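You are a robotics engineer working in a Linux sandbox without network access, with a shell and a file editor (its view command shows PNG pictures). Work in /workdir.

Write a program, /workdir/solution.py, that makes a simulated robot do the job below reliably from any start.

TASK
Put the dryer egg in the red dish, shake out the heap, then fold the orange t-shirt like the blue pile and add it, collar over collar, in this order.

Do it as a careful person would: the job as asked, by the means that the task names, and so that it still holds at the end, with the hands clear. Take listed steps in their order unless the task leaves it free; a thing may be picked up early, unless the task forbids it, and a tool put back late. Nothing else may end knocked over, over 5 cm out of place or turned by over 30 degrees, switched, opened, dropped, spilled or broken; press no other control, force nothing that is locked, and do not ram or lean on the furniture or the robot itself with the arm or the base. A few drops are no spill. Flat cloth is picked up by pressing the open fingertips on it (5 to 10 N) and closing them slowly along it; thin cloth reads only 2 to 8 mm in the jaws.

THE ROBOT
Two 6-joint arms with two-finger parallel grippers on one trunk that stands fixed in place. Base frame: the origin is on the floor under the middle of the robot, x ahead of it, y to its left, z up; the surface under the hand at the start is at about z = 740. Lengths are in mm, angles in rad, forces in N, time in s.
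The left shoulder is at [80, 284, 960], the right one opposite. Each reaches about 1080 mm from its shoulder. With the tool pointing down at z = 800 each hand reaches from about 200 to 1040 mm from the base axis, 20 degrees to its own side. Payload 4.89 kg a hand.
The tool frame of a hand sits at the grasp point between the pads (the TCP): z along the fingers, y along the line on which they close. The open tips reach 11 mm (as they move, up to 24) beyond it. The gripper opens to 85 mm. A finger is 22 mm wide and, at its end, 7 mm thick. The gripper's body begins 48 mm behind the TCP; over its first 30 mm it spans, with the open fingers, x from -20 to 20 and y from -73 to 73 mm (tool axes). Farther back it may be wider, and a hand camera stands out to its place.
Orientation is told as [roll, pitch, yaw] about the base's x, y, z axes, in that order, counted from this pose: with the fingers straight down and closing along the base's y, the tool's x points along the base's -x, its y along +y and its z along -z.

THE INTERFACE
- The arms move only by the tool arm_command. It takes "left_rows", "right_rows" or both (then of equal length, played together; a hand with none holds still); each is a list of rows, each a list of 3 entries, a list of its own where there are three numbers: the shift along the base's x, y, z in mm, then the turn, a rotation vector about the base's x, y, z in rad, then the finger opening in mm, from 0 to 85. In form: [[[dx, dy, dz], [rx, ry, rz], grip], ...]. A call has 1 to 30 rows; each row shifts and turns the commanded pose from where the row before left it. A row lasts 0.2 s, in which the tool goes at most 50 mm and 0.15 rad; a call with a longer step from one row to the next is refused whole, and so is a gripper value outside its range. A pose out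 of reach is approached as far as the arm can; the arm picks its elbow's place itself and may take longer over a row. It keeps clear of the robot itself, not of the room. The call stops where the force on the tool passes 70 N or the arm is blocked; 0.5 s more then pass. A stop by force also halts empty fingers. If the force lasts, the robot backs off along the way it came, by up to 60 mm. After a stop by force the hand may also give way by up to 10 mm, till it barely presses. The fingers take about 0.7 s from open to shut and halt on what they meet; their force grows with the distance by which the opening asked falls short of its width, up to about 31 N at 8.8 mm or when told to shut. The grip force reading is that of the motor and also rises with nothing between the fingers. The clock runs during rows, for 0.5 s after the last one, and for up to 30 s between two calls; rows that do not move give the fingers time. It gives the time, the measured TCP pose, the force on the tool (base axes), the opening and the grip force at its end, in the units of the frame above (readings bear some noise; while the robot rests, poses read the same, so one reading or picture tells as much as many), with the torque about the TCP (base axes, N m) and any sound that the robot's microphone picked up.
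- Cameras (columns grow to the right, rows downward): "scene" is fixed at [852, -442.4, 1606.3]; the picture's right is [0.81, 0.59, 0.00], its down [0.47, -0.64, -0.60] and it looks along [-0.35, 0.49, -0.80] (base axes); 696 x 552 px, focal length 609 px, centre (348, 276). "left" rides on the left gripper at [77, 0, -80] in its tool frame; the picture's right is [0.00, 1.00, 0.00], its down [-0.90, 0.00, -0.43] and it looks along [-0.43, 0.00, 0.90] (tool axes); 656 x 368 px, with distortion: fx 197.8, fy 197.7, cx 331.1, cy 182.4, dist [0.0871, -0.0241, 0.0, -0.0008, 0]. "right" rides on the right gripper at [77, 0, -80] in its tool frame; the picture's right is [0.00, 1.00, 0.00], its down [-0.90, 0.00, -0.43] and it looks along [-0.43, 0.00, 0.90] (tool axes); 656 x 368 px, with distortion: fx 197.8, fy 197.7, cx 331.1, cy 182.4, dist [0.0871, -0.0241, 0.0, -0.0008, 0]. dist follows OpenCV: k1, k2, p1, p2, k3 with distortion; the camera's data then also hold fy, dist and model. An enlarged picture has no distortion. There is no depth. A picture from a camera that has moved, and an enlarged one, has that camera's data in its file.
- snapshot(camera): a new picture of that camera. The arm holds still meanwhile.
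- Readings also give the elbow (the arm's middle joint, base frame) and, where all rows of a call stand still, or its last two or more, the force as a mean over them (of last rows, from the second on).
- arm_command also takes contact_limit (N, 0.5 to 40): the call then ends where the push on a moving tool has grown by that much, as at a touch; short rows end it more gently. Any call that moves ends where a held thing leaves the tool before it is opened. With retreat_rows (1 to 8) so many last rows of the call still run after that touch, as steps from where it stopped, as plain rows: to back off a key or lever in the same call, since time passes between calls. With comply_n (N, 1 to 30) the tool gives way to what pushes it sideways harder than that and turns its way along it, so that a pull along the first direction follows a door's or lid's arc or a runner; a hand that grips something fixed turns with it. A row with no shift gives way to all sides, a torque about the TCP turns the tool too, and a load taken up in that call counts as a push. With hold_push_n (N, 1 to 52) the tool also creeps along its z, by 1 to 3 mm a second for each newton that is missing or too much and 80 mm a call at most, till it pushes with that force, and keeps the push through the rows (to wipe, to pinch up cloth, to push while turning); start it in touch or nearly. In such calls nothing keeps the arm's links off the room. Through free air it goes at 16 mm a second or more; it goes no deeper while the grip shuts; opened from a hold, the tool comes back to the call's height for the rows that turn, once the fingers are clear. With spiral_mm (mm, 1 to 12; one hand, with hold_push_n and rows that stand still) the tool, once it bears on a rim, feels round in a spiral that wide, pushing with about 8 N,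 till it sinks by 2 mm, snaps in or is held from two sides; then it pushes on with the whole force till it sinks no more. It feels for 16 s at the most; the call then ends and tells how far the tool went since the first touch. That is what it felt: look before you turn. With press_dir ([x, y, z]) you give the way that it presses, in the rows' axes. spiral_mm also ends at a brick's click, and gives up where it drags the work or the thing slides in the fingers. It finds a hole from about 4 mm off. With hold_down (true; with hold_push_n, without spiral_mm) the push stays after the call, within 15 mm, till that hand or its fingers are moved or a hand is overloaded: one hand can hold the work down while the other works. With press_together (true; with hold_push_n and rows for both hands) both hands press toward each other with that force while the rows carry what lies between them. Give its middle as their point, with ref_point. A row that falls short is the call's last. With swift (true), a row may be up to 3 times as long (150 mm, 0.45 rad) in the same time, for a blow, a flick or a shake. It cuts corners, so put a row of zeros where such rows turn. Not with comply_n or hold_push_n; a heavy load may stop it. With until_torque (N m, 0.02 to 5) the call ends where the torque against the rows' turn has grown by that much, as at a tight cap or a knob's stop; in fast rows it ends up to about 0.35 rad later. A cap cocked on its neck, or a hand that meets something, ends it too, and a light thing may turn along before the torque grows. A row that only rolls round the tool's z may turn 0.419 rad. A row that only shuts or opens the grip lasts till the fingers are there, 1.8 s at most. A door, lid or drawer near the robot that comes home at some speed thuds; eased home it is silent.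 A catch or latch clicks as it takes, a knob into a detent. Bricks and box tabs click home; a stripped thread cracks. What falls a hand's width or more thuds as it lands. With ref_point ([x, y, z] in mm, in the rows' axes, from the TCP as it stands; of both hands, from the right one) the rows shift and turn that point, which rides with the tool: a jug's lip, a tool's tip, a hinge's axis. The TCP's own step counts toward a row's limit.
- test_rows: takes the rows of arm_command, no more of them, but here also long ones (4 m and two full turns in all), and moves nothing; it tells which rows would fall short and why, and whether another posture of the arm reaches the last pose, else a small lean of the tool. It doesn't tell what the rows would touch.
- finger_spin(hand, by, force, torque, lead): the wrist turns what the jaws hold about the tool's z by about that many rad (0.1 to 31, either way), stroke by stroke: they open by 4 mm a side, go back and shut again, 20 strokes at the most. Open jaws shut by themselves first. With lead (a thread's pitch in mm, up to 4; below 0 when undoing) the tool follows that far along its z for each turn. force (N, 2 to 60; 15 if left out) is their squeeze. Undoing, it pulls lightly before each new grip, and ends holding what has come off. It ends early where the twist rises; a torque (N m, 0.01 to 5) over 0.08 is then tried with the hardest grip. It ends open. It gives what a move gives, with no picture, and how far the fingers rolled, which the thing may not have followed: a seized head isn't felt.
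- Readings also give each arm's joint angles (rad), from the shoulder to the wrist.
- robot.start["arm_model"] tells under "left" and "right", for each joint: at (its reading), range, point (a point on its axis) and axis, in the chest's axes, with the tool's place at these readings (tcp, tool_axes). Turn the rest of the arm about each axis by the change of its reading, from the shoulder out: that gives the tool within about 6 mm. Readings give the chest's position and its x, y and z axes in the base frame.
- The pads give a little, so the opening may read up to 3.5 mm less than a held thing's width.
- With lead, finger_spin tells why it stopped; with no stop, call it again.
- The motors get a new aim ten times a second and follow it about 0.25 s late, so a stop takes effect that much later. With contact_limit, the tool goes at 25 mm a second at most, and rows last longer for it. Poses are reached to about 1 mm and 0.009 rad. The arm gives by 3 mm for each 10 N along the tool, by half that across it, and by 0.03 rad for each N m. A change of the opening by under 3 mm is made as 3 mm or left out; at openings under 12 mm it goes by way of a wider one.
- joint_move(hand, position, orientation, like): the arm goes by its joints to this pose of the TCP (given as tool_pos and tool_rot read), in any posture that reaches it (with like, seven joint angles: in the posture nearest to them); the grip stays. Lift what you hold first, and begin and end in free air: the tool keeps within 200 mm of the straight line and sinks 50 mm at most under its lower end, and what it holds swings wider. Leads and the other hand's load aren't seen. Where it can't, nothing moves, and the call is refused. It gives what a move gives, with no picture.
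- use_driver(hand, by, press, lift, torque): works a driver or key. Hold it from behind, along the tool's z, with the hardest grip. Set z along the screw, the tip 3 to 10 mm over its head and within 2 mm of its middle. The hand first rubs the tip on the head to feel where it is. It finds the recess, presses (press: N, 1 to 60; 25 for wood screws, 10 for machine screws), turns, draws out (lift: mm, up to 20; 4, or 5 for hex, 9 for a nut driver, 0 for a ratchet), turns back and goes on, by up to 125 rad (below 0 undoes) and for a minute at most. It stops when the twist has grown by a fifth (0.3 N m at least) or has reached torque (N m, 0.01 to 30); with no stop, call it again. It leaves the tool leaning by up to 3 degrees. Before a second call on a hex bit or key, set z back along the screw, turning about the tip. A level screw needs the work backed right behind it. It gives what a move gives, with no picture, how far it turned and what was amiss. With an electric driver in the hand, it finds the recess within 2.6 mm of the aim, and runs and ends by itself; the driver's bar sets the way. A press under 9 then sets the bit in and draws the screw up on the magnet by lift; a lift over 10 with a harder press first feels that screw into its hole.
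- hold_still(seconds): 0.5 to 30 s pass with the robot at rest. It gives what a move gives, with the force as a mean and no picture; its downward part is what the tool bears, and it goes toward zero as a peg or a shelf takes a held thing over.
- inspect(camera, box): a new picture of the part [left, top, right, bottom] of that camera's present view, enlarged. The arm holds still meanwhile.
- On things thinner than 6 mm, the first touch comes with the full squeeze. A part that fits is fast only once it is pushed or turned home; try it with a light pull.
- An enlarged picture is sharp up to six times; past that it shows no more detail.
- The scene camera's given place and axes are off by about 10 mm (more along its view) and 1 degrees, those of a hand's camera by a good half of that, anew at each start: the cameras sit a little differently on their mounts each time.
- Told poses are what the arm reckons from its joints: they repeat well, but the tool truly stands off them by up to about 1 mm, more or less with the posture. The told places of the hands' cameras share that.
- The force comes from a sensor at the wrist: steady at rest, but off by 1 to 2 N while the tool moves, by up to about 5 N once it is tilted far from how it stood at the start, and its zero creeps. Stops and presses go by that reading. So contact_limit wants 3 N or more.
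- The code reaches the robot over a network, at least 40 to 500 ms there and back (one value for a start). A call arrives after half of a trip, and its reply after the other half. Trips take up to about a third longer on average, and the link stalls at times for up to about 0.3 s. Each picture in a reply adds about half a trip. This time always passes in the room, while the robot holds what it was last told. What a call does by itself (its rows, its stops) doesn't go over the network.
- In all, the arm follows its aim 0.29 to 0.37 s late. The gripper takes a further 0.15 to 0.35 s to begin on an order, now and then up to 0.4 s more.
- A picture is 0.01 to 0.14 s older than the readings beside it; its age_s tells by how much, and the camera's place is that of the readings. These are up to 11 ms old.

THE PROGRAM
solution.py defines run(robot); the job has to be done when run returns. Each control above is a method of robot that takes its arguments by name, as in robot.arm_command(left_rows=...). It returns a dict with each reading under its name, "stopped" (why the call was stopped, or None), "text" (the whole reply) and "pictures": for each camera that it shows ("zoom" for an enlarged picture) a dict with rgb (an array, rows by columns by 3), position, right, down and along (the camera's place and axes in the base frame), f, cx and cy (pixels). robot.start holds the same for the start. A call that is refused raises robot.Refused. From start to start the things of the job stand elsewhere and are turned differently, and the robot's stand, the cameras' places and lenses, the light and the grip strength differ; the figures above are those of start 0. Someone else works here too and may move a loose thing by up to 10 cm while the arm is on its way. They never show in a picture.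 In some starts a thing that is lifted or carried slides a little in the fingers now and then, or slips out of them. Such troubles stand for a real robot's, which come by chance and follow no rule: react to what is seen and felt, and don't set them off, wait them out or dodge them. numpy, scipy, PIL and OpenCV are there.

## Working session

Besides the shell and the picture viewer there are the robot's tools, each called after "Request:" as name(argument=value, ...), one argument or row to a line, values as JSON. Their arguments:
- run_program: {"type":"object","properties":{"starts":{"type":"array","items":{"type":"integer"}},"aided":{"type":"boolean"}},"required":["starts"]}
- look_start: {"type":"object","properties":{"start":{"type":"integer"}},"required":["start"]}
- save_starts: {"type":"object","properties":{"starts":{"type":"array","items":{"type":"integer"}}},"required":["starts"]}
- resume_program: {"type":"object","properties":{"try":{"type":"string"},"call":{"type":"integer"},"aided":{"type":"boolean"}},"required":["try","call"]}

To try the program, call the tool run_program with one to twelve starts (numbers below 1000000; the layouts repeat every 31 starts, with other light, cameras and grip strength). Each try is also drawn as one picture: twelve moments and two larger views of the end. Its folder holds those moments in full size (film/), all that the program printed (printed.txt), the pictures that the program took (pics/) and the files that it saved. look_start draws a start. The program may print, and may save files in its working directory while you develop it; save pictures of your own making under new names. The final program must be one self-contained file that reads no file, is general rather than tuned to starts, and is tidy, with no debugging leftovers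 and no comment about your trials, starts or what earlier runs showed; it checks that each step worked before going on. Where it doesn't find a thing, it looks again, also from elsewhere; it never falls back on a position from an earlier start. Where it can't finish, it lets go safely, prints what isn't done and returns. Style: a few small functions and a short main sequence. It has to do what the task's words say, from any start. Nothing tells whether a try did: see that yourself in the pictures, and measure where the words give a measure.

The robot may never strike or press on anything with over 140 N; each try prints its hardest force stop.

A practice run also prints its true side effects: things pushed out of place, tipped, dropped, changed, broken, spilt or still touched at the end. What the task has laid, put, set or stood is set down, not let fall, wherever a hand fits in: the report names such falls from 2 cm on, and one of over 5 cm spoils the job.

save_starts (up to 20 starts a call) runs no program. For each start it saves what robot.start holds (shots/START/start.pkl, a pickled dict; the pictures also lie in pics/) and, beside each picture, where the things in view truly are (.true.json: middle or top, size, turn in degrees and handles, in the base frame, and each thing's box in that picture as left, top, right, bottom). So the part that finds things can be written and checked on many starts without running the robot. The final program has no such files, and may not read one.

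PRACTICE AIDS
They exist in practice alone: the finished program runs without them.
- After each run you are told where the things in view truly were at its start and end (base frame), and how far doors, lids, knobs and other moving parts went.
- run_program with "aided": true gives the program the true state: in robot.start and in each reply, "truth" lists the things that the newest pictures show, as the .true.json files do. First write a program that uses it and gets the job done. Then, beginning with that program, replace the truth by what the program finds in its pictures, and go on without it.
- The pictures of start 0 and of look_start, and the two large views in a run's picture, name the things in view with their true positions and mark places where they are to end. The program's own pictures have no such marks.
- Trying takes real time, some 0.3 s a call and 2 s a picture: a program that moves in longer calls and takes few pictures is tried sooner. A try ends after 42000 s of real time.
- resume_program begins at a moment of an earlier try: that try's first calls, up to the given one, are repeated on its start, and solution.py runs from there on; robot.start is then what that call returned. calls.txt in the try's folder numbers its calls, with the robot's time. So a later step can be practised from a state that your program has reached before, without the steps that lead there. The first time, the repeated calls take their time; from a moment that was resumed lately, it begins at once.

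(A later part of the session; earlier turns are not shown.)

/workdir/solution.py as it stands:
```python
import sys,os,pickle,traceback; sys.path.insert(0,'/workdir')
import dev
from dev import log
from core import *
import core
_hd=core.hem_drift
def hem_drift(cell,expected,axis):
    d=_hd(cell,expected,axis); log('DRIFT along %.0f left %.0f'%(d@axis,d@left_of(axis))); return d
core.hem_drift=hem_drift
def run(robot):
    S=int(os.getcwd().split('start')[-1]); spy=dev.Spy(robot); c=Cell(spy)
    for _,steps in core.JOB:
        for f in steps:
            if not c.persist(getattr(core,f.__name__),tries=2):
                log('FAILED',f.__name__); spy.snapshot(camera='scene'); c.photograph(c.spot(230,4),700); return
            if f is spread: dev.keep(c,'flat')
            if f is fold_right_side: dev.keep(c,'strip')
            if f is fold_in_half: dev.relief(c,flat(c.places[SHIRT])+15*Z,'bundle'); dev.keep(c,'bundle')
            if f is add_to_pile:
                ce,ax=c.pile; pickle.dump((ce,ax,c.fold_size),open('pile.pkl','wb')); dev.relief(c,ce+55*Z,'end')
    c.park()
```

```bash
cd /workdir && cp core.py solution.py && wc -l solution.py && cat solution.py
```

```text
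872 solution.py
"""Puts the dryer egg in its dish, shakes out the heap, folds the t-shirt and adds it to the pile.

Lengths are in mm. Directions on the table are as the robot sees them, and heights count from the table top.
"""
import itertools

import cv2
import numpy as np
from scipy import ndimage
from scipy.optimize import least_squares, minimize
from scipy.spatial.distance import cdist
from scipy.spatial.transform import Rotation
from scipy.special import expit
from scipy.stats import theilslopes

X, Y, Z = np.eye(3)
TABLE_HEIGHT = 740
HANDS = ("left", "right")
SIDE = {"left": 1, "right": -1}
SHOULDER = {hand: np.array([60, 420 * SIDE[hand], 220]) for hand in HANDS}
DRAG = 8  # how far a fold drags the cloth along
LOW_LIFT = (281, 110), (194, 213), (68, 261)  # ways for the hem: depth from the table's edge, and height
HIGH_LIFT = (320, 150), (200, 340), (40, 440), *[(-25, 450)] * 5, (-25, 261)
HIGH_ARC = (0.8, 0.3), (0.6, 0.6), (0, 0.85), (-0.6, 0.6)
LOW_ARC = (0.8, 0.18), (0.4, 0.3), (-0.1, 0.35), (-0.5, 0.3), (-0.8, 0.2)  # rolls a flap over without it hanging
LAG = 8  # how far the lower half falls behind when the folded shirt is drawn to the right
TILTS = sorted(np.arange(-5, 11) / 10, key=abs)

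WOOD, EGG, DISH, PILE, SHIRT, GREY, DARK = range(7)
NAMES = {EGG: "dryer egg", DISH: "red dish", PILE: "blue pile", SHIRT: "orange t-shirt"}
# log(R/G) and log(G/B) of each kind of surface, less those of the table.
TINTS = np.array([(0, 0), (.03, -.75), (.58, -.23), (-.45, -.58), (.26, .21), (-.19, -.31)])


class Trouble(Exception):
    """A step did not work."""


# Geometry

def unit(v):
    return v / np.linalg.norm(v)


def flat(v):
    return v * (1, 1, 0)


def heading(angle):
    return np.array([np.cos(angle), np.sin(angle), 0])


def bearing(v):
    return np.arctan2(v[1], v[0])


def left_of(v):
    return np.cross(Z, v)


def nearest_turn(angle, period, near):
    return (angle - near + period / 2) % period + near - period / 2


# The arms

def pose(tip, yaw=0.0, roll=0.0, lean=0.0, grip=0.0):
    """Place of the shut fingertips, the hand's turn and its opening.

    At yaw 0 the fingers close along y; roll points them toward y, lean toward x.
    """
    return np.array([*tip, yaw, roll, lean, grip], float)


def tool(p):
    """TCP and rotation for a pose."""
    turn = Rotation.from_euler("ZXY", p[3:6] * (1, 1, -1))
    return p[:3] + turn.apply(24 * Z), turn


def shortening(opening):
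    """How far the fingertips stand back at this opening from where they are when shut."""
    return 56.1 - np.sqrt(57.15 ** 2 - (opening / 2 - 5) ** 2)


def arm(hand, p):
    """The reach left over at a pose, outward or inward, and balls (x, y, z, radius) that cover the arm there."""
    tcp, turn = tool(p)
    ahead, across, back = turn.as_matrix().T
    side, shoulder, wrist = SIDE[hand], SHOULDER[hand], tcp + 242 * back
    away = flat(wrist - shoulder)
    radial = heading(bearing(away) + side * np.arcsin(min(1, 134 / np.linalg.norm(away))))
    offset = side * left_of(radial)
    knuckle = wrist - 100 * unit(np.cross(left_of(radial), back))
    r, z = (knuckle - shoulder) @ radial, knuckle[2] - shoulder[2]
    span = np.hypot(r, z)
    rise = np.arctan2(z, r) + np.arccos(np.clip((span ** 2 + 425 ** 2 - 392 ** 2) / (850 * span), -1, 1))
    elbow = shoulder + 425 * (np.cos(rise) * radial + np.sin(rise) * Z)
    limbs = [(shoulder - 138 * offset, elbow - 138 * offset, 58), (elbow, knuckle + 127 * offset, 48),
             (knuckle + 127 * offset, knuckle, 45), (knuckle, wrist, 45), (wrist + 50 * back, tcp + 100 * back, 45),
             (tcp + 65 * back - 45 * across, tcp + 65 * back + 45 * across, 28),
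             (tcp + 85 * back, tcp + 85 * back - 77 * ahead, 25), (tcp + 60 * back, tcp, 20)]
    balls = np.vstack([np.linspace([*a, r], [*b, r], 9) for a, b, r in limbs])
    return min(817 - span, np.linalg.norm(away) - 280), balls


def gap(a, b):
    return (cdist(a[:, :3], b[:, :3]) - a[:, 3:] - b[:, 3]).min()


def easiest(choices):
    """Picks one pose for each hand, the earlier the better, so that the arms reach and keep apart: (strain, step)."""
    rated = [[(p, rank, *arm(hand, p)) for rank, p in enumerate(poses)] for hand, poses in choices.items()]

    def strain(combination):
        total = sum(0.7 * rank + max(0, 20 - spare) for _, rank, spare, _ in combination)
        if len(combination) == 2:
            total += max(0, 35 - gap(*(entry[3] for entry in combination)))
        return total

    best = min(itertools.product(*rated), key=strain)
    return strain(best), {hand: entry[0] for hand, entry in zip(choices, best)}


def tilted(hand, p, level):
    """The pose with the fingers ever more tilted from or to the shoulder; `level` keeps its roll."""
    away = unit(flat(p[:3] - SHOULDER[hand]))
    roll, lean = away @ left_of(heading(p[3])), away @ heading(p[3])
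    if level:
        roll, lean = 0, np.copysign(0.65, lean)
    return [p + pose(11 * abs(np.sin(t * lean)) * Z, 0, t * roll, t * lean) for t in TILTS]


def within_reach(step, level=False):
    return easiest({hand: tilted(hand, p, level) for hand, p in step.items()})[1]


def halfway(hand, a, b, early):
    """The pose between two others, bowed away from the shoulder; `early` gives it the second's height and turn."""
    middle = (a + b) / 2
    if early:
        middle[2:] = b[2:]
    away, *ends = (flat(p[:3] - SHOULDER[hand]) for p in (middle, a, b))
    radius = min(380, np.linalg.norm(ends, axis=1).mean())
    return middle + pose(unit(away) * max(0, radius - np.linalg.norm(away)))


# Pictures

def project(picture, points):
    d = points - picture["position"]
    depth = d @ picture["along"]
    depth = np.where(depth > 1, depth, np.nan)
    x, y = d @ picture["right"] / depth, d @ picture["down"] / depth
    if picture.get("dist") is not None:
        k1, k2, p1, p2, k3 = picture["dist"]
        r2 = np.where(x * x + y * y < 3.2, x * x + y * y, np.nan)
        k = 1 + k1 * r2 + k2 * r2 ** 2 + k3 * r2 ** 3
        x, y = x * k + 2 * p1 * x * y + p2 * (r2 + 2 * x * x), y * k + p1 * (r2 + 2 * y * y) + 2 * p2 * x * y
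    return np.stack([picture["cx"] + picture["f"] * x, picture["cy"] + picture.get("fy", picture["f"]) * y], -1)


def colours(picture, points):
    """What the picture shows at a grid of points; black outside it."""
    pixels = np.nan_to_num(project(picture, points), nan=-9).astype(np.float32)
    return cv2.remap(picture["rgb"], pixels[..., 0], pixels[..., 1], cv2.INTER_LINEAR)


def plan_view(picture, centre, half, step):
    """The picture laid onto the level plane through `centre`: grid points and their colours."""
    ticks = np.arange(half, -half, -step)
    points = centre + ticks[:, None, None] * X + ticks[None, :, None] * Y
    return points, colours(picture, points)


def remounted(picture, error):
    """The picture with its camera shifted and turned in its own axes."""
    axes = np.array([picture["right"], picture["down"], picture["along"]]).T
    right, down, along = (axes @ Rotation.from_rotvec(error[3:]).as_matrix()).T
    return dict(picture, position=picture["position"] + axes @ error[:3], right=right, down=down, along=along)


def tint(rgb):
    logs = np.log(cv2.GaussianBlur(rgb.astype(np.float32), (0, 0), 0.8) + 4)
    return logs[..., :2] - logs[..., 1:]


def classify(rgb, wood):
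    """The kind of surface at each pixel, given roughly the table's tint."""
    shade = tint(rgb) - wood
    for _ in range(2):
        kinds = np.linalg.norm(shade[..., None, :] - TINTS, axis=-1).argmin(-1)
        kinds[rgb.max(-1) < 55] = DARK
        if (kinds == WOOD).any():
            shade = shade - np.median(shade[kinds == WOOD], 0)
    return kinds


def surfaces(rgb, wood):
    """Kinds of surface in a wide view, where the duller floor is not taken for the table, and the table's tint."""
    light = cv2.GaussianBlur(rgb[..., 0], (0, 0), 1.5)
    woody = classify(rgb, wood) == WOOD
    wood = np.median(tint(rgb)[woody & (light >= np.percentile(light[woody], 75))], 0)
    kinds = classify(rgb, wood)
    kinds[(kinds == WOOD) & (light < cv2.threshold(light[woody], 0, 255, cv2.THRESH_OTSU)[0])] = GREY
    return kinds, wood


def largest(mask):
    labels, count = ndimage.label(ndimage.binary_opening(mask))
    if not count:
        return labels > 0
    return ndimage.binary_fill_holes(labels == 1 + np.bincount(labels.ravel())[1:].argmax())


# Outlines

def rectangle(points, roughly):
    """Centre, axis nearest to `roughly`, and (length, width) of the least box round the points."""
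    centre, _, degrees = cv2.minAreaRect(points[:, :2].astype(np.float32))
    axis = max((heading(np.radians(degrees + 90 * k)) for k in range(4)), key=lambda v: v @ roughly)
    return np.array([*centre, 0]), axis, (np.ptp(points @ axis), np.ptp(points @ left_of(axis)))


def folded_outline(points):
    """Like rectangle, for a folded shirt: the axis points to the end that the neck notches."""
    centre, axis, size = rectangle(points, X)
    if size[0] < size[1]:
        axis, size = left_of(axis), size[::-1]
    return centre, min(axis, -axis, key=lambda end: (edge(points, centre, end) - centre) @ end), np.array(size)


def edge(points, through, outward, band=10):
    """Where the line from `through` along `outward` leaves the points."""
    near = points[np.abs((points - through) @ left_of(outward)) < band]
    if not len(near):
        raise Trouble("the cloth is not where its edge should be")
    return through + outward * np.percentile((near - through) @ outward, 99.5)


def outermost(points, direction):
    return flat(points[np.argsort(points @ direction)[-4:]].mean(0))


def corners(points, end, splay=1.0):
    """The left and the right corner of the cloth's end that lies toward `end`, seen along it."""
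    return [outermost(points, end + side * splay * left_of(end)) for side in (1, -1)]


def guide_line(points, end, depth, sides=(1, -1)):
    """The line along one side of the cloth, or midway between both, from `end` to `depth`: its start and direction."""
    start = np.mean(corners(points, end), 0)
    marks = [np.mean([edge(points, start - d * end, side * left_of(end)) for side in sides], 0)
             for d in np.linspace(40, depth, 6)]
    axis = unit(np.mean(marks[:3], 0) - np.mean(marks[3:], 0))
    middle = np.mean(marks, 0)
    return middle + ((start - middle) @ axis) * axis, axis


def longest(points, roughly):
    """The direction of the longest line through the points."""
    hull = cv2.convexHull(points[:, :2].astype(np.float32))[:, 0]
    a, b = np.unravel_index(cdist(hull, hull).argmax(), (len(hull), len(hull)))
    line = unit(np.append(hull[a] - hull[b], 0))
    return line if line @ roughly > 0 else -line


def loose_end(points, outward, depth, toward):
    """Where to take the end of the cloth that sticks out along `outward`, near its side that lies `toward`."""
    end = flat(points[points @ outward > (points @ outward).max() - depth])
    across = left_of(outward) * np.sign(left_of(outward) @ toward)
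    low, high = np.percentile(end @ across, (2, 98))
    middle = end.mean(0)
    middle += across * (max((low + high) / 2, high - 22) - middle @ across)
    return edge(end, middle, outward, 12) - 14 * outward


def fit_table(points, votes):
    """The rectangle that takes in the most votes: centre, axis away from the robot, half depth and half length."""
    def loss(x):
        d, ahead = points[::2, ::2] - (*x[:2], 0), heading(x[2] / 500)
        inside = expit((x[3] - abs(d @ ahead)) / 5) * expit((x[4] - abs(d @ left_of(ahead))) / 5)
        return -(votes[::2, ::2] * inside).sum()

    top = points[largest(ndimage.binary_opening(votes > 0, iterations=4))]
    across = np.linalg.svd(top - top.mean(0), full_matrices=False)[2][1]
    centre, ahead, size = rectangle(top, across * np.sign(across[0]))
    x = minimize(loss, [*centre[:2], 500 * bearing(ahead), size[0] / 2, size[1] / 2], method="BFGS",
                 options={"maxiter": 30}).x
    return np.array([*x[:2], 0]), heading(x[2] / 500), x[3], x[4]


class Cell:
    """The robot with what it has learnt of its surroundings."""

    def __init__(self, robot):
        self.robot = robot
        self.state = dict(robot.start)
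        self.aim = {hand: pose(0 * Z, grip=min(85, self.state[hand + "_gripper_width"])) for hand in HANDS}
        self.take_measured_poses(HANDS)
        self.lookouts = itertools.cycle(((500, 315, 416), (450, 520, 416), (600, 230, 380)))
        self.mount = np.zeros(6)
        self.wood = np.array([0.19, 0.31])
        self.table = self.fold_size = self.pile = self.middle_line = self.left_edge = None
        self.places, self.shirt_length = {}, 0
        self.origin, self.ahead, self.left = 0 * X, X, Y

    def take_measured_poses(self, hands):
        for hand in hands:
            turn = Rotation.from_euler("xyz", self.state[hand + "_tool_rot"])
            yaw, roll, pitch = turn.as_euler("ZXY")
            tip = self.state[hand + "_tool_pos"] - turn.apply(24 * Z) - TABLE_HEIGHT * Z
            self.aim[hand] = pose(tip, nearest_turn(yaw, 2 * np.pi, self.aim[hand][3]), roll, -pitch, self.aim[hand][6])

    def go(self, *steps, pace=49, **options):
        """Runs through steps {hand: pose}. Gives the reason if the robot stopped early, else None."""
        hands = [hand for hand in HANDS if any(hand in step for step in steps)]
        rows = {hand: [] for hand in hands}
        for step in steps:
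            count = 1
            for hand, p in step.items():
                change = p - self.aim[hand]
                twist = np.abs(change[3:6]).sum()
                count = max(count, (np.linalg.norm(change[:3]) + 24 * twist) / pace,
                            twist / (0.44 if options.get("swift") else 0.147))
            for hand in hands:
                goal = step.get(hand, self.aim[hand])
                path = [tool(p) for p in np.linspace(self.aim[hand], goal, int(np.ceil(count)) + 1)]
                rows[hand] += [[(b - a).tolist(), (s * r.inv()).as_rotvec().tolist(), goal[6]]
                               for (a, r), (b, s) in zip(path, path[1:])]
                self.aim[hand] = goal
        for first in range(0, len(rows[hands[0]]), 30):
            self.state.update(self.robot.arm_command(
                **{hand + "_rows": rows[hand][first:first + 30] for hand in hands}, **options))
            reason = self.state["stopped"] or ("out of reach" if "out of reach" in self.state["text"] else None)
            if reason:
                self.take_measured_poses(hands)
                return reason
        return None

    def reach(self, *steps, **options):
        """Like go, but an early stop is trouble."""
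        reason = self.go(*steps, **options)
        if reason:
            raise Trouble(reason)

    def move(self, *steps, **options):
        """Like reach, with the hands tilted as far as the arms need."""
        self.reach(*map(within_reach, steps), **options)
< truncated lines 352-592 >
...ell.move(*({"right": pose(egg + height * Z, yaw, grip=85)} for height in (90, 50)))
    cell.move({"right": pose(egg + 6 * Z, yaw, grip=85)}, pace=5, contact_limit=6)
    cell.go({"right": cell.shifted("right", grip=30)})
    if cell.state["right_gripper_width"] < 36:
        raise Trouble("the fingers missed the egg")
    if not set_egg_down(cell, dish, nearest_turn(bearing(along) + np.pi / 4, np.pi / 2, yaw)):
        set_egg_down(cell, egg, yaw)
    cell.places[EGG] = cell.aim["right"][:3]
    cell.let_go(["right"], 56)
    if not egg_is_in_dish(cell):
        raise Trouble("the egg is not in the dish")


# Spreading the shirt

def draw_out(cell, distance=165):
    """Pulls the loose end on the heap's right away from it, which bares the other end too."""
    cloth = cell.find(SHIRT, 3, 450)
    end = cloth[(cloth @ longest(cloth, cell.left)).argmin()]
    outward = unit(flat(end - cloth.mean(0)))
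    start = loose_end(cloth, outward, 18, cell.ahead)
    pull = unit(0.5 * unit(flat(SHOULDER["right"] - start)) - cell.left)
    hand = "left" if (start + distance / 2 * pull)[1] > 0 else "right"
    yaw = cell.yaw_across(hand, left_of(outward))
    cell.park()
    cell.pinch({hand: (start, yaw)}, 40)
    cell.move(*({hand: pose(start + along * pull + height * Z, yaw)}
                for along, height in ((20, 20), (distance - 20, 20), (distance, 3))), pace=35)
    cell.check_hold([hand])
    cell.let_go([hand])
    cell.places[SHIRT] = cloth.mean(0) + distance / 2 * pull


def shake_out(cell, cloth, stroke=45):
    """Lifts the shirt by the cuffs, pulls it taut, shakes it and lays it down with the hem away from the robot."""
    line = longest(cloth, cell.left)
    ends = {hand: loose_end(cloth, SIDE[hand] * line, 30, cell.ahead) for hand in HANDS}
    yaws = {hand: cell.yaw_across(hand, left_of(line)) for hand in HANDS}
    cell.pinch({hand: (ends[hand], yaws[hand]) for hand in HANDS}, 40)
    cell.move({hand: pose(ends[hand] + 140 * Z, yaws[hand]) for hand in HANDS}, cell.abreast(230, 355, 360))
    cell.go(cell.abreast(230, 355, 580), pace=10, contact_limit=3)
    cell.check_hold(HANDS)
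    span = np.linalg.norm(cell.aim["left"][:3] - cell.aim["right"][:3])
    cell.move(*(cell.abreast(230, 400 + swing, span - 24) for swing in (stroke, stroke, -stroke, -stroke) * 3),
              pace=140, swift=True)
    cell.move(*(cell.abreast(depth, height, span - slack) for depth, height, slack in
                ((343, 295, 0), (303, 245, 0), (103, 65, 6), (63, 25, 12), (33, 2, 20))))
    cell.check_hold(HANDS)
    cell.let_go(HANDS)
    cell.places[SHIRT] = cell.spot(160)


def pull_flat(cell, lift):
    """Lifts the hem till the top of the shirt drops open over the table's edge, then draws all of it onto the table."""
    ends = corners(cell.find(SHIRT, 4, 600), cell.ahead)
    across = unit(ends[0] - ends[1])
    axis, span = -left_of(across), np.linalg.norm(ends[0] - ends[1]) - 30
    cell.pinch({hand: (end - 4 * axis - 15 * SIDE[hand] * across, cell.yaw_across(hand, axis))
                for hand, end in zip(HANDS, ends)}, 44)
    path = *lift, *[(-1, 261)] * 6, (116, 266), (241, 234), (362, 100), (407, 25), (432, 4)
    cell.move(*(cell.abreast(depth, height, span) for depth, height in path))
    cell.check_hold(HANDS)
    cell.let_go(HANDS)
    cell.places[SHIRT] = cell.spot(230)


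def open_outline(cell):
    """The points, the hem's middle and the axis of the spread shirt, once its outline shows that it lies open."""
    cloth = cell.find(SHIRT, 4, 600)
    hem, axis = guide_line(cloth, cell.ahead, 200)
    across, (length, width) = (cloth - hem) @ left_of(axis), cell.fold_size
    if (np.ptp(cloth @ axis) < 1.8 * length or min(across.max(), -across.min()) < 0.9 * width
            or np.linalg.norm(np.subtract(*corners(cloth, axis))) < 1.55 * width):
        raise Trouble("the shirt does not lie flat")
    return cloth, hem, axis


def smooth_shoulders(cell, sleeve=100, opening=76):
    """Strokes both shoulders outward till they lie square to the body, which draws the pleats out of the neck.

    Each hand strokes with its inner finger; wide open, the fingers give and do not chatter on the table.
    """
    cloth, hem, axis = open_outline(cell)
    outward = {hand: SIDE[hand] * left_of(axis) for hand in HANDS}
    aside = {hand: ((cloth - hem) @ outward[hand]).max() - sleeve for hand in HANDS}
    points = {hand: edge(cloth, hem + aside[hand] * outward[hand], -axis, 6) + 16 * axis for hand in HANDS}
    middle = hem - max((hem - point) @ axis for point in points.values()) * axis
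    low = within_reach({hand: pose(points[hand] + (opening / 2 + 3) * outward[hand] + (3 - shortening(opening)) * Z,
                                   cell.yaw_across(hand, outward[hand]), grip=opening) for hand in HANDS}, level=True)
    cell.travel(within_reach({hand: p + pose(130 * Z) for hand, p in low.items()}))
    cell.press_down(low, 5)
    cell.reach({hand: cell.shifted(hand, flat(middle + (max(aside.values()) + 6) * outward[hand] - points[hand]))
                for hand in HANDS}, pace=6)
    cell.move({hand: cell.shifted(hand, 70 * Z) for hand in HANDS})


def spread(cell):
    """Shakes the heap out, lays the shirt flat and smooths it. A shirt that lies half open is hung by its hem instead."""
    cloth = cell.find(SHIRT, 3, 500)
    if np.ptp(cloth @ cell.ahead) > 280 and np.ptp(cloth @ cell.left) > 440:
        pull_flat(cell, HIGH_LIFT)
    else:
        shake_out(cell, cloth)
        pull_flat(cell, LOW_LIFT)
    smooth_shoulders(cell)
    cloth, hem, axis = open_outline(cell)
    collar_tips = corners(cloth, -axis, 0.17)
    if np.linalg.norm(np.subtract(*collar_tips)) < 0.45 * cell.fold_size[1]:
        raise Trouble("the collar is pleated or tucked under")
    cell.middle_line = hem, unit(hem - np.mean(collar_tips, 0))


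# Folding

def fold(cell, edges, crease, outward, arc, opening, inset, tilt, drop, slide=0, brush=0, drift=lambda: 0 * Z):
    """Takes the cloth's edge at {hand: point} and lays it over the crease line.

    The cloth is first drawn outward by `slide`. `arc` is the hands' way, out from the crease and up, in lengths of
    the flap; at its third point `drift` tells how far to shift the rest. The hands end tilted by `tilt`, `drop` high.
    """
    yaws = {hand: cell.yaw_across(hand, outward) for hand in edges}
    gathered = cell.pinch({hand: (point - inset * outward, yaws[hand]) for hand, point in edges.items()}, opening)
    taken = {hand: cell.shifted(hand, 6 * Z) for hand in edges}
    if slide:
        cell.move({hand: p + pose(slide * outward + 6 * Z) for hand, p in taken.items()}, pace=30)
    steps = [{} for _ in range(len(arc) + 1)]
    for hand, point in edges.items():
        flap = max(10, (point - crease) @ outward - inset - DRAG - gathered[hand])
        hinge = flat(point) - (inset + flap - slide) * outward
        roll = tilt * left_of(heading(yaws[hand])) @ outward
        for step, (out, up) in zip(steps, [*(flap * np.array(arc)), (opening / 2 - DRAG - flap, drop)]):
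            step[hand] = pose(hinge + out * outward + up * Z, yaws[hand], roll * np.clip(0.2 - out / flap, 0, 1))
    if cell.go(*map(within_reach, steps[:3]), pace=35) or not cell.holds(edges):
        cell.move(taken, pace=35)
        raise Trouble("the edge could not be lifted")
    shift = pose(drift())
    steps = [{hand: p + shift for hand, p in step.items()} for step in steps[3:]]
    if cell.go(*map(within_reach, steps), pace=35):
        cell.move(steps[-1], pace=35)
    cell.let_go(edges, 40, -outward, brush)


def fold_side(cell, side, crease, axis):
    """Folds in what lies beyond the crease on the left (1) or the right (-1), by the hem's corner and the sleeve."""
    outward = side * left_of(axis)

    def strain(edges):
        return easiest({hand: tilted(hand, pose(point, cell.yaw_across(hand, outward)), True)
                        for hand, point in edges.items()})[0]

    for _ in range(3):
        cloth = cell.find(SHIRT, 4, 600)
        cuff = outermost(cloth[(crease - cloth) @ axis > 200], outward)
        points = edge(cloth, crease - 18 * axis, outward), edge(cloth, cuff + 24 * axis, outward, 5)
        points = [point for point in points if (point - crease) @ outward > 25]
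        if not points:
            return
        edges = min((dict(zip(hands, points)) for hands in (HANDS, HANDS[::-1])), key=strain)
        fold(cell, edges, crease, outward, HIGH_ARC, opening=42, inset=4, tilt=0.5, drop=11 if side == 1 else 15)
    raise Trouble("the side does not stay folded in")


def fold_left_side(cell):
    """Creases the shirt half the pile's width from its middle line."""
    hem, axis = cell.middle_line
    fold_side(cell, 1, hem + (cell.fold_size[1] / 2 + DRAG - 2) * left_of(axis), axis)


def fold_right_side(cell):
    """Creases the shirt the pile's width from its left edge, less what the bends add."""
    cell.left_edge = cell.left_edge or guide_line(cell.find(SHIRT, 4, 600), cell.ahead, 360, [1])
    hem, axis = cell.left_edge
    fold_side(cell, -1, hem - (cell.fold_size[1] - 20) * left_of(axis), axis)


def hem_drift(cell, expected, axis):
    """How far the hem's right corner lies from where it is expected, seen from the right hand as it stands."""
    picture = remounted(cell.picture(cell.robot.snapshot(camera="right")), cell.mount)
    points, rgb = plan_view(picture, expected + 8 * Z, 160, 1.5)
    end = largest((classify(rgb, cell.wood) == SHIRT) & ((points - expected) @ axis > -70))
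    shift = corners(points[end], axis)[1] - expected if end.any() else 0 * Z
    return shift if np.linalg.norm(shift) < 50 else 0 * Z


def fold_in_half(cell):
    """Lays the collar end over the hem end, to the pile's length; first draws the shirt taut and within reach."""
    cloth = cell.find(SHIRT, 6, 600)
    hem, axis = guide_line(cloth, cell.ahead, 0.8 * np.ptp(cloth @ cell.ahead))
    length, left = np.percentile((hem - cloth) @ axis, 99.9), left_of(axis)
    cell.shirt_length = max(cell.shirt_length, length)
    if length < 1.2 * cell.fold_size[0]:
        raise Trouble("the shirt is too short to be folded over")
    chest = hem - (length - 80) * axis
    shoulders = {hand: edge(cloth, edge(cloth, chest, SIDE[hand] * left, 25) - 14 * SIDE[hand] * left, -axis, 6)
                 for hand in HANDS}
    stretch = max(np.linalg.norm(flat(hem + SIDE[hand] * 80 * left - SHOULDER[hand])) for hand in HANDS)
    nearer, slack = np.clip(stretch - 800, 0, 150), cell.shirt_length - length
    crease = hem - (length - cell.fold_size[0] - 22) * axis
    corner = corners(cloth, axis)[1] - (nearer + DRAG) * axis
    cell.places[SHIRT] = crease + (cell.fold_size[0] / 2 - nearer - slack) * axis
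    fold(cell, shoulders, crease, -axis, LOW_ARC, opening=48, inset=10, tilt=0.6, drop=16, slide=nearer + slack,
         brush=35, drift=lambda: hem_drift(cell, corner, axis) + LAG * left)
    if np.abs(rectangle(cell.find(SHIRT, 18, 400), axis)[2] - cell.fold_size).max() > 35:
        raise Trouble("the shirt is not folded to the pile's size")


# The pile

def scoop(cell, point, inward, bite, angles):
    """Takes all layers of an edge in the right hand: one finger rests on the cloth, the other slides in under it."""
    _, across, back = tool(pose(point, *angles))[1].as_matrix().T
    across *= np.sign(across @ inward)
    resting = point + bite * inward + 11 * abs(np.sin(angles[2])) * Z
    first, *shutting = (pose(resting + span * (across / 2 - flat(across)) - shortening(span) * back, *angles, grip=span)
                        for span in (*np.linspace(70, 12, 13), 6))
    shutting[-1][6] = 0
    cell.travel(within_reach({"right": first + pose(130 * Z)}))
    cell.reach(*({"right": first + pose(height * Z)} for height in (40, 10, 0, 0)))
    cell.reach(*({"right": p} for p in shutting + 2 * shutting[-1:]))
    cell.check_hold(["right"])


def draw_onto(cell, centre, axis, at=98, bite=40, slant=0.45, swerve=0.15):
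    """Takes the folded shirt by its right side, `at` from the fold, and draws it sideways onto the pile.

    The shirt trails like a cart, so the hand swings out past the pile's middle line to bring it in square.
    """
    cloth, (length, width) = cell.find(SHIRT, 18, 400), cell.fold_size
    middle, back = guide_line(cloth, -cell.ahead, 160)
    trail, laid = left_of(-back), left_of(axis)
    side = edge(cloth, middle - at * back, -trail)
    yaw = cell.yaw_across("right", trail)
    turn = nearest_turn(bearing(laid) - bearing(trail), 2 * np.pi, 0)
    if abs(turn) > 1 or (side - centre) @ laid < width / 2 + 20:
        raise Trouble("the shirt cannot be drawn onto the pile from where it lies")
    goal = centre + (at + 6 - length / 2) * axis + ((side - middle) @ trail + bite - 15) * laid
    # For a far pile the hand leans from the outset, so that it does not twist the cloth on the way.
    lean = min(0.55, within_reach({"right": pose(goal + 54 * Z, yaw + turn, slant)})["right"][5])
    slant -= 0.4 * lean
    scoop(cell, side, trail, bite, (yaw, slant, lean))
    start, run_up = flat(cell.aim["right"][:3]), width - bite + 52
    approach = laid + (0.05 - swerve * (start - goal) @ axis / max(100, (start - goal) @ laid - run_up)) * axis
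    away = unit(goal + run_up * approach - start)
    path = [(start + 20 * away, 30, 0), (start + 60 * away, 75, turn / 3)]
    path += [(goal + out * approach, height, turn)
             for out, height in ((run_up, 90), (run_up - 70, 115), (45, 115), (12, 85), (0, 54))]
    cell.move(*({"right": pose(place + height * Z, yaw + turned, slant, lean)} for place, height, turned in path),
              pace=30)
    cell.check_hold(["right"])
    cell.let_go(["right"], 36, -laid)


def add_to_pile(cell):
    """Finds how the pile lies now and lays the shirt on it the same way round."""
    centre, axis, size = folded_outline(cell.find(PILE, 34, 400))
    if np.abs(size - cell.fold_size).max() > 20:
        raise Trouble("the pile is partly covered")
    draw_onto(cell, centre, axis)
    cell.pile, cell.places[SHIRT] = (centre, axis), centre


def check_pile(cell):
    """Checks that the shirt's edges lie over those of the pile."""
    centre, axis = cell.pile
    offsets = (cell.find(SHIRT, 52, 400) - centre) @ np.array([axis, left_of(axis)]).T
    misfit = np.abs(np.abs(np.percentile(offsets, (0.2, 99.8), axis=0)) - cell.fold_size / 2).max()
    if misfit > 25:
        raise Trouble(f"an edge of the shirt is {misfit:.0f} mm off the pile's")


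JOB = (("put the dryer egg in the red dish", (survey, put_egg_in_dish)),
       ("shake out the heap", (calibrate, choose_work_area, draw_out, spread)),
       ("fold the t-shirt", (fold_left_side, fold_right_side, fold_in_half)),
       ("add it to the pile", (add_to_pile, check_pile)))


def run(robot):
    cell = Cell(robot)
    for done, (_, steps) in enumerate(JOB):
        if not all(map(cell.persist, steps)):
            print("Not done:", "; ".join(name for name, _ in JOB[done:]))
            break
    cell.park()
```

```bash
cd /workdir && sed -n 350,595p solution.py
```

```text
    def travel(self, step):
        """Takes the hands through free air, one after the other if the arms would else come too close."""
        def route(early, turns):
            poses = [dict(self.aim)]
            for hands in turns:
                poses.append({**poses[-1], **{h: halfway(h, self.aim[h], step[h], early) for h in hands if h in step}})
                poses.append({**poses[-1], **{h: step[h] for h in hands if h in step}})
            return poses

        def room(poses):
            return min(40, *(gap(*(arm(hand, a[hand] + t * (b[hand] - a[hand]))[1] for hand in HANDS))
                             for a, b in zip(poses, poses[1:]) for t in np.linspace(0, 1, 8)))

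        orders = [HANDS], [["left"], ["right"]], [["right"], ["left"]]
        return self.go(*max((route(early, turns) for early in (False, True) for turns in orders), key=room)[1:])

    def shifted(self, hand, shift=0 * Z, grip=None):
        p = self.aim[hand] + pose(shift)
        p[6] = p[6] if grip is None else grip
        return p

    def parked(self, hand):
        return pose((330, 580 * SIDE[hand], 300), -0.8 * SIDE[hand], grip=self.aim[hand][6])

    def park(self):
        self.travel({hand: self.parked(hand) for hand in HANDS})

    def yaw_across(self, hand, line):
        """The yaw at which the fingers close along `line` with the camera toward the hand's own side."""
        return nearest_turn(bearing(line) - np.pi / 2, np.pi, bearing(self.ahead) - 0.6 * SIDE[hand])

    def spot(self, depth, height=0):
        """A point on the middle line of the work area, `depth` in from the table's near edge."""
        return self.origin + depth * self.ahead + height * Z

    def abreast(self, depth, height, span):
        """Poses for both hands, `span` apart on either side of that line."""
        return {hand: pose(self.spot(depth, height) + SIDE[hand] * span / 2 * self.left,
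                           self.yaw_across(hand, self.ahead)) for hand in HANDS}

    def picture(self, reply):
        picture = next(iter(reply["pictures"].values()))
        return dict(picture, position=picture["position"] - TABLE_HEIGHT * Z)

    def photograph(self, target, distance, yaw=None, lean=0.0):
        """An enlarged picture from the right hand with the target in its middle."""
        yaw = bearing(target - SHOULDER["right"]) if yaw is None else yaw
        views = []
        for tilt in TILTS:
            ahead, _, back = tool(pose(target, yaw, lean=lean + tilt))[1].as_matrix().T
            views.append(pose(target + (0.985 * distance - 104) * back + (77 - 0.17 * distance) * ahead,
                              yaw, lean=lean + tilt, grip=85))
        step = easiest({"left": [self.parked("left")], "right": views})[1]
        if self.travel(step):
            for hand in HANDS:
                self.go({hand: step[hand]})
        return remounted(self.picture(self.robot.inspect(camera="right", box=[150, 0, 510, 230])), self.mount)

    def find(self, kind, height, distance):
        """The points that a thing covers at this height. Looks again till it is seen whole, from above."""
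        for _ in range(4):
            if kind in self.places:
                near = flat(self.places.pop(kind)) + height * Z
                points, rgb = plan_view(self.photograph(near, distance), near, 0.7 * distance, distance / 400)
                seen = largest(ndimage.binary_closing(classify(rgb, self.wood) == kind, iterations=2))
                if seen.sum() > 200:
                    self.places[kind] = points[seen].mean(0)
                    whole = ndimage.binary_erosion(rgb.any(-1), iterations=4)[seen].all()
                    if whole and np.linalg.norm(self.places[kind] - near) < 0.2 * distance:
                        return points[seen]
                    distance *= 1 if whole else 1.1
                    continue
            survey(self)
        raise Trouble(f"the {NAMES[kind]} was not found")

    def press_down(self, step, force=6):
        """Sets the fingertips on the cloth at these poses, with about this force."""
        self.reach({hand: p + pose(25 * Z) for hand, p in step.items()})
        unloaded = {hand: self.state[hand + "_force"][2] for hand in step}
        self.reach({hand: p + pose(10 * Z) for hand, p in step.items()}, step)
        for _ in range(3):
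            excess = {hand: self.state[hand + "_force"][2] - unloaded[hand] - force for hand in step}
            if max(map(abs, excess.values())) < 3:
                return
            self.reach({hand: self.shifted(hand, excess[hand] / 4 * Z) for hand in step})

    def pinch(self, grips, opening):
        """Takes cloth at {hand: (point, yaw)} by pressing the open fingertips there and shutting them.

        A hand that gets too little takes a wider bite. Tells how much more cloth each hand has gathered that way.
        """
        low = within_reach({hand: pose(point, yaw, grip=opening) for hand, (point, yaw) in grips.items()}, level=True)
        self.travel(within_reach({hand: p + pose(130 * Z) for hand, p in low.items()}))
        gathered = dict.fromkeys(grips, 0)
        for bite in opening + np.array([0, 12, 24]):
            self.press_down({hand: p + pose(-shortening(bite) * Z, grip=bite - opening) for hand, p in low.items()})
            self.reach({hand: self.shifted(hand, grip=0) for hand in low})
            low = {hand: p for hand, p in low.items() if not self.holds([hand], 1.8)}
            if not low:
                return gathered
            gathered.update({hand: gathered[hand] + 0.4 * bite for hand in low})
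        raise Trouble("the fingers got no cloth")

    def holds(self, hands, thickness=1):
        return all(self.state[hand + "_gripper_width"] > self.aim[hand][6] + thickness for hand in hands)

    def check_hold(self, hands):
        if not self.holds(hands):
            raise Trouble("the fingers lost their hold")

    def let_go(self, hands, opening=45, sweep=0 * Z, brush=0):
        """Opens the fingers, the hand moving along `sweep` so that the rear one stays put, and draws them back.

        With `brush`, they first stroke on that far, which uncurls the cloth's edge.
        """
        gaps = (*np.linspace(14, opening, 3), opening) if sweep.any() else (opening,)
        self.go(*({hand: self.shifted(hand, width / 2 * sweep, width) for hand in hands} for width in gaps))
        if brush:
            self.go(within_reach({hand: self.shifted(hand, brush * (sweep + Z / 4)) for hand in hands}), pace=12)
        self.go(within_reach({hand: self.shifted(hand, tool(self.aim[hand])[1].apply(25 * Z) + 45 * Z)
                              for hand in hands}))

    def back_off(self):
        """Sets down what the hands hold and lets go."""
        holding = [hand for hand in HANDS if self.holds([hand])]
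        if holding:
            self.go({hand: self.shifted(hand, (6 - self.aim[hand][2]) * Z) for hand in holding}, contact_limit=5)
        for hand in HANDS:
            self.let_go([hand], max(56, self.aim[hand][6]))

    def persist(self, step, tries=3):
        """Does a step, beginning it anew when it goes wrong. Tells whether it worked."""
        for _ in range(tries):
            try:
                step(self)
                return True
            except (Trouble, self.robot.Refused, ValueError, IndexError, cv2.error) as trouble:
                print(f"{step.__name__}: {trouble}")
                self.back_off()
        return False


# Getting to know the table

def survey(cell):
    """Looks round with both hands, each time from elsewhere, for the table and the rough places of the things."""
    lookout, views = np.array(next(cell.lookouts)), []
    for lean in (-0.25, 0.3):
        cell.travel(within_reach({hand: pose(lookout * (1, SIDE[hand], 1), lean=lean, grip=85) for hand in HANDS}))
        for hand in HANDS:
            points, rgb = plan_view(cell.picture(cell.robot.snapshot(camera=hand)), 750 * X, 1100, 5)
            kinds, wood = surfaces(rgb, cell.wood)
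            views.append(kinds)
    cell.wood = wood
    count = {kind: (np.array(views) == kind).sum(0) for kind in range(DARK)}
    cell.table = centre, ahead, depth, length = fit_table(points, np.sign(count[WOOD] - count[GREY]))
    inside = (abs((points - centre) @ ahead) < depth - 10) & (abs((points - centre) @ left_of(ahead)) < length - 10)
    for kind in NAMES:
        seen = largest(inside & (count[kind] >= count[WOOD].clip(1)))
        if seen.any():
            cell.places[kind] = points[seen].mean(0)


def calibrate(cell):
    """Finds how the right camera really sits on its mount by seeing the egg from several sides."""
    egg = flat(cell.places[EGG]) + 26 * Z
    toward = bearing(egg - SHOULDER["right"])
    sightings = []
    for turn, distance, lean, aside in ((-1.5, 420, 0, 0), (-1.5, 220, -.4, 0), (0, 420, 0, 130),
                                        (1.5, 220, .3, 0), (1.5, 420, 0, 0), (0, 420, .3, -130)):
        picture = cell.photograph(egg + aside * left_of(heading(toward)), distance, toward + turn, lean)
        rows, columns = np.nonzero(largest(classify(picture["rgb"], cell.wood) == EGG))
        if not len(rows):
            raise Trouble("the egg is out of view")
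        rays = np.column_stack([columns - picture["cx"], rows - picture["cy"], 0 * rows + picture["f"]])
        ray = (rays / np.linalg.norm(rays, axis=1, keepdims=True) ** 4).sum(0)
        sightings.append((picture, ray[:2] / ray[2] * picture["f"] + (picture["cx"], picture["cy"])))

    def misfit(x):
        misses = [2 * (project(remounted(picture, x[:6]), x[6:]) - pixel) for picture, pixel in sightings]
        return np.concatenate([*misses, x[:3] / 4, x[3:6] / 0.007])

    cell.mount += least_squares(misfit, [*np.zeros(6), *egg], x_scale=[1, 1, 1, .002, .002, .002, 1, 1, 1]).x[:6]


def near_edge(cell, near, ahead):
    """A point on the table's near edge and the direction square to it, from a close look."""
    picture = cell.photograph(near + 60 * ahead, 400, bearing(ahead))
    depths, sides = np.arange(-60, 60, 1.5), np.arange(-180, 181, 12)
    points = near + depths[:, None, None] * ahead + sides[None, :, None] * left_of(ahead)
    light = colours(dict(picture, rgb=cv2.GaussianBlur(picture["rgb"], (0, 0), 1)), points)[..., 0].astype(float)
    steps = depths[np.cumsum(light - light.mean(0), 0).argmin(0)] + 0.75
    slope, offset = theilslopes(steps, sides, method="joint")[:2]
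    return near + offset * ahead, unit(ahead - slope * left_of(ahead))


def choose_work_area(cell):
    """Sets the size to fold to, and the line along which to spread the shirt: clear of dish and pile, in easy reach."""
    centre, ahead, depth, length = cell.table
    left, middle = left_of(ahead), centre - depth * ahead
    dish, pile = cell.find(DISH, 24, 350), cell.find(PILE, 34, 400)
    cell.fold_size = folded_outline(pile)[2]

    def stretch(origin):
        return max(np.linalg.norm(flat(origin + inward * ahead + SIDE[hand] * aside * left - SHOULDER[hand]))
                   for hand in HANDS for inward, aside in ((430, 160), (170, -240)))

    least = max(((dish - middle) @ left).max() + 280, ((pile - middle) @ left).max() + 250)
    places = [middle + aside * left for aside in np.linspace(min(least, length - 285), length - 285, 60)]
    cell.origin, cell.ahead = near_edge(cell, min(places, key=stretch), ahead)
    cell.left = left_of(cell.ahead)


# The egg

def set_egg_down(cell, place, yaw):
    """Carries the egg low over to a place and lowers it till it touches. Tells whether it got all the way down."""
    cell.move({"right": cell.shifted("right", (54 - cell.aim["right"][2]) * Z)},
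              {"right": pose(place + 54 * Z, yaw, grip=30)})
    if cell.state["right_gripper_width"] < 36:
        raise Trouble("the egg slipped out of the fingers")
    cell.go({"right": cell.shifted("right", -50 * Z)}, pace=3, contact_limit=4)
    return cell.aim["right"][2] < 24


def egg_is_in_dish(cell):
    dish = rectangle(cell.find(DISH, 24, 300), X)[0]
    return np.linalg.norm(flat(cell.find(EGG, 24, 300).mean(0)) - dish) < 40


def put_egg_in_dish(cell):
    """Takes the egg across its waist and sets it in the dish; puts it back if it meets something on the way down."""
    dish, along, _ = rectangle(cell.find(DISH, 24, 350), X)
    shell = cell.find(EGG, 23, 240)
    egg = flat(shell.mean(0))
    lengthwise = np.linalg.svd(shell - shell.mean(0), full_matrices=False)[2][0]
    if np.linalg.norm(dish - egg) < 125:
        lengthwise = dish - egg
    yaw = nearest_turn(bearing(lengthwise), np.pi, bearing(egg - SHOULDER["right"]) - 0.2)
    cell.move(*({"right": pose(egg + height * Z, yaw, grip=85)} for height in (90, 50)))
    cell.move({"right": pose(egg + 6 * Z, yaw, grip=85)}, pace=5, contact_limit=6)
    cell.go({"right": cell.shifted("right", grip=30)})
    if cell.state["right_gripper_width"] < 36:
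        raise Trouble("the fingers missed the egg")
    if not set_egg_down(cell, dish, nearest_turn(bearing(along) + np.pi / 4, np.pi / 2, yaw)):
```

```bash
cd /workdir && awk 'length>120{print FILENAME": "FNR": "length}' solution.py; cat judge.py; cat strips.py; ls
```

```text
solution.py: 687: 122
"""python judge.py RUNS SIZE COLS : pile before, bundle and result from the program's own pictures, in the pile's frame"""
import sys,glob,json,cv2,re; sys.path.insert(0,'/workdir')
from core import *
W=np.array([.19,.31])
def load(f):
    j=json.load(open(f[:-4]+'.json')); p={k:(np.array(v,float) if isinstance(v,list) else v) for k,v in j.items()}
    p['position']=p['position']-740*Z; p['rgb']=cv2.imread(f)[...,::-1].copy(); return p
def seen(p,kind,h):
    c=p['position']+p['along']*(h-p['position'][2])/p['along'][2]; G,rgb=plan_view(p,c,260,1.0)
    return G[largest(ndimage.binary_closing(classify(rgb,W)==kind,iterations=2))]
def view(p,c,axis,h,S,half=150):
    t=np.linspace(half,-half,S); return colours(p,flat(c)+h*Z+t[:,None,None]*axis+t[None,:,None]*left_of(axis))
def label(im,t,y): cv2.putText(im,t,(3,y),0,0.45,(0,0,0),3); cv2.putText(im,t,(3,y),0,0.45,(255,255,255),1)
if __name__=='__main__':
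    S,n=int(sys.argv[2]),int(sys.argv[3]); L=[]
    for r in sorted([r for p in sys.argv[1].split(',') for r in glob.glob('runs/'+p)],key=lambda f:[int(x) for x in re.findall(r'\d+',f)]):
        F=sorted(glob.glob(r+'/pics/*_zoom.png')); P=[load(f) for f in F[-10:]]
        k=max(i for i,p in enumerate(P) if len(seen(p,PILE,34))>30000); B=seen(P[k],PILE,34); c,axis,size=folded_outline(B); left=left_of(axis)
        O=seen(P[-1],SHIRT,54); d=flat(O)-c; u,v=d@axis,d@left
        out=[np.percentile(x,99.8)-s/2 for x,s in((u,size[0]),(-u,size[0]),(v,size[1]),(-v,size[1]))]
        ce,ax,sz=rectangle(O,axis); a,b=(flat(O)-ce)@ax,(flat(O)-ce)@left_of(ax)
        def stick(x,y):
            e=np.array([x[(y>t)&(y<t+6)].max() for t in np.arange(np.percentile(y,12),np.percentile(y,88),6)]); return x.max()-np.median(e)
        st=[stick(a,b),stick(-a,b),stick(b,a),stick(-b,a)]
        t1=f"{sz[0]-size[0]:+.0f}x{sz[1]-size[1]:+.0f} {np.degrees(bearing(ax)-bearing(axis)):+.0f}d fill {len(O)/sz[0]/sz[1]:.2f}"; t2="F%+.0f N%+.0f L%+.0f R%+.0f"%tuple(out)
        print(r[5:],f'pile {size[0]:.0f}x{size[1]:.0f}',t1,t2,'stick',np.round(st).astype(int).tolist(),open(r+'/printed.txt').read().strip()[:150])
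        ims=[view(P[-1],c,axis,54,S)]
        if len(sys.argv)>4:
            Q=seen(P[k+1],SHIRT,18); cb,ab,_=rectangle(Q,axis); ims.insert(0,view(P[k+1],cb,ab,18,S))
        if not L: L.append(view(P[k],c,axis,34,S)); L+=[L[0]*0]*(len(ims)-1)
        q=S/300; cv2.rectangle(ims[-1],(int(S/2-size[1]/2*q),int(S/2-size[0]/2*q)),(int(S/2+size[1]/2*q),int(S/2+size[0]/2*q)),(0,255,0),1)
        label(ims[-1],r[5:].replace('_start',':')+' '+t1,14); label(ims[-1],t2,S-5); L+=ims
    while len(L)%n: L.append(L[0]*0)
    cv2.imwrite('tmp/v.png',np.vstack([np.hstack(L[i:i+n]) for i in range(0,len(L),n)])[...,::-1])
"""python strips.py RUNS : flat before and after smoothing, and strip (collar end), from the program's own pictures"""
import sys,glob,re; sys.path.insert(0,'/workdir')
from judge import *
def seen2(p,h):
    c=p['position']+p['along']*(h-p['position'][2])/p['along'][2]; G,rgb=plan_view(p,c,480,1.5)
    return flat(G[largest(ndimage.binary_closing(classify(rgb,W)==SHIRT,iterations=2))])
def neck(P,hem,axis):
    u,v=(hem-P)@axis,(P-hem)@left_of(axis); return [v[m][np.argsort(u[m])[-12:]].mean() for m in((v>10)&(v<95),(v<-10)&(v>-95))]
L=[]
for r in sorted([r for p in sys.argv[1].split(',') for r in glob.glob('runs/'+p)]):
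    A=sorted(glob.glob(r+'/pics/*.png')); k=max(i for i,f in enumerate(A) if f.endswith('_right.png')); ah=heading(np.pi/4) if int(r.split('start')[1])%31==1 else X
    if k<20: continue
    P=[load(f) for f in A[k-9:k]]; C=[seen2(p,4) for p in P]; flats=[i for i,c in enumerate(C) if np.ptp(c@left_of(ah))>430 and np.ptp(c@ah)>390]
    i,j=flats[0],flats[-1]; S=C[-1]; text=r[5:]+f' n{len(flats)}'
    for n in(i,j):
        F=C[n]; hem,axis=guide_line(F,ah,200); t=neck(F,hem,axis); v=(F-hem)@left_of(axis); text+=f' | L{np.ptp(F@axis):.0f} l{v.max():.0f} r{-v.min():.0f} neck {np.mean(t):+.0f}(w{t[0]-t[1]:.0f})'
        im=colours(P[n],hem-290*axis+5*Z+np.linspace(170,-170,215)[:,None,None]*axis+np.linspace(270,-270,340)[None,:,None]*left_of(axis)); label(im,r[-3:],14); L.append(im)
    h2,a2=guide_line(S,ah,0.8*np.ptp(S@ah)); n=np.percentile((h2-S)@a2,99.9); t2=neck(S,h2,a2)
    w=[np.linalg.norm(edge(S,h2-d*a2,left_of(a2),8)-edge(S,h2-d*a2,-left_of(a2),8)) for d in(20,120,220,300,n-80,n-45)]
    print(text,f'| strip L{n:.0f} neck {np.mean(t2):+.0f}(w{t2[0]-t2[1]:.0f})',np.round(w).astype(int))
    im=colours(P[-1],h2-(n-120)*a2+5*Z+np.linspace(140,-140,215)[:,None,None]*a2+np.linspace(140,-140,215)[None,:,None]*left_of(a2)); im[::6,107]=(0,0,255); L.append(im)
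while len(L)%6: L.append(L[len(L)%3]*0)
cv2.imwrite('tmp/v.png',np.vstack([np.hstack(L[i:i+6]) for i in range(0,len(L),6)])[...,::-1])
__pycache__
core.py
dev.py
exp.py
judge.py
lib.py
mock.py
mont.py
mont2.py
pics
relief.py
runs
shots
shots.py
solution.py
start0
strips.py
tmp
```

```bash
cd /workdir && python - <<'E'
s=open('core.py').read()
s=s.replace('''"""Shakes the heap out, lays the shirt flat and smooths it. A shirt that lies half open is hung by its hem instead."""''','''"""Shakes the heap out, lays the shirt flat and smooths it. A half-open shirt is hung by its hem instead."""''')
open('core.py','w').write(s)
E
cp core.py solution.py; cp core.py tmp/sol_053.py; awk 'length>120' solution.py; python -c "import solution"
```

```text
(no output)
```

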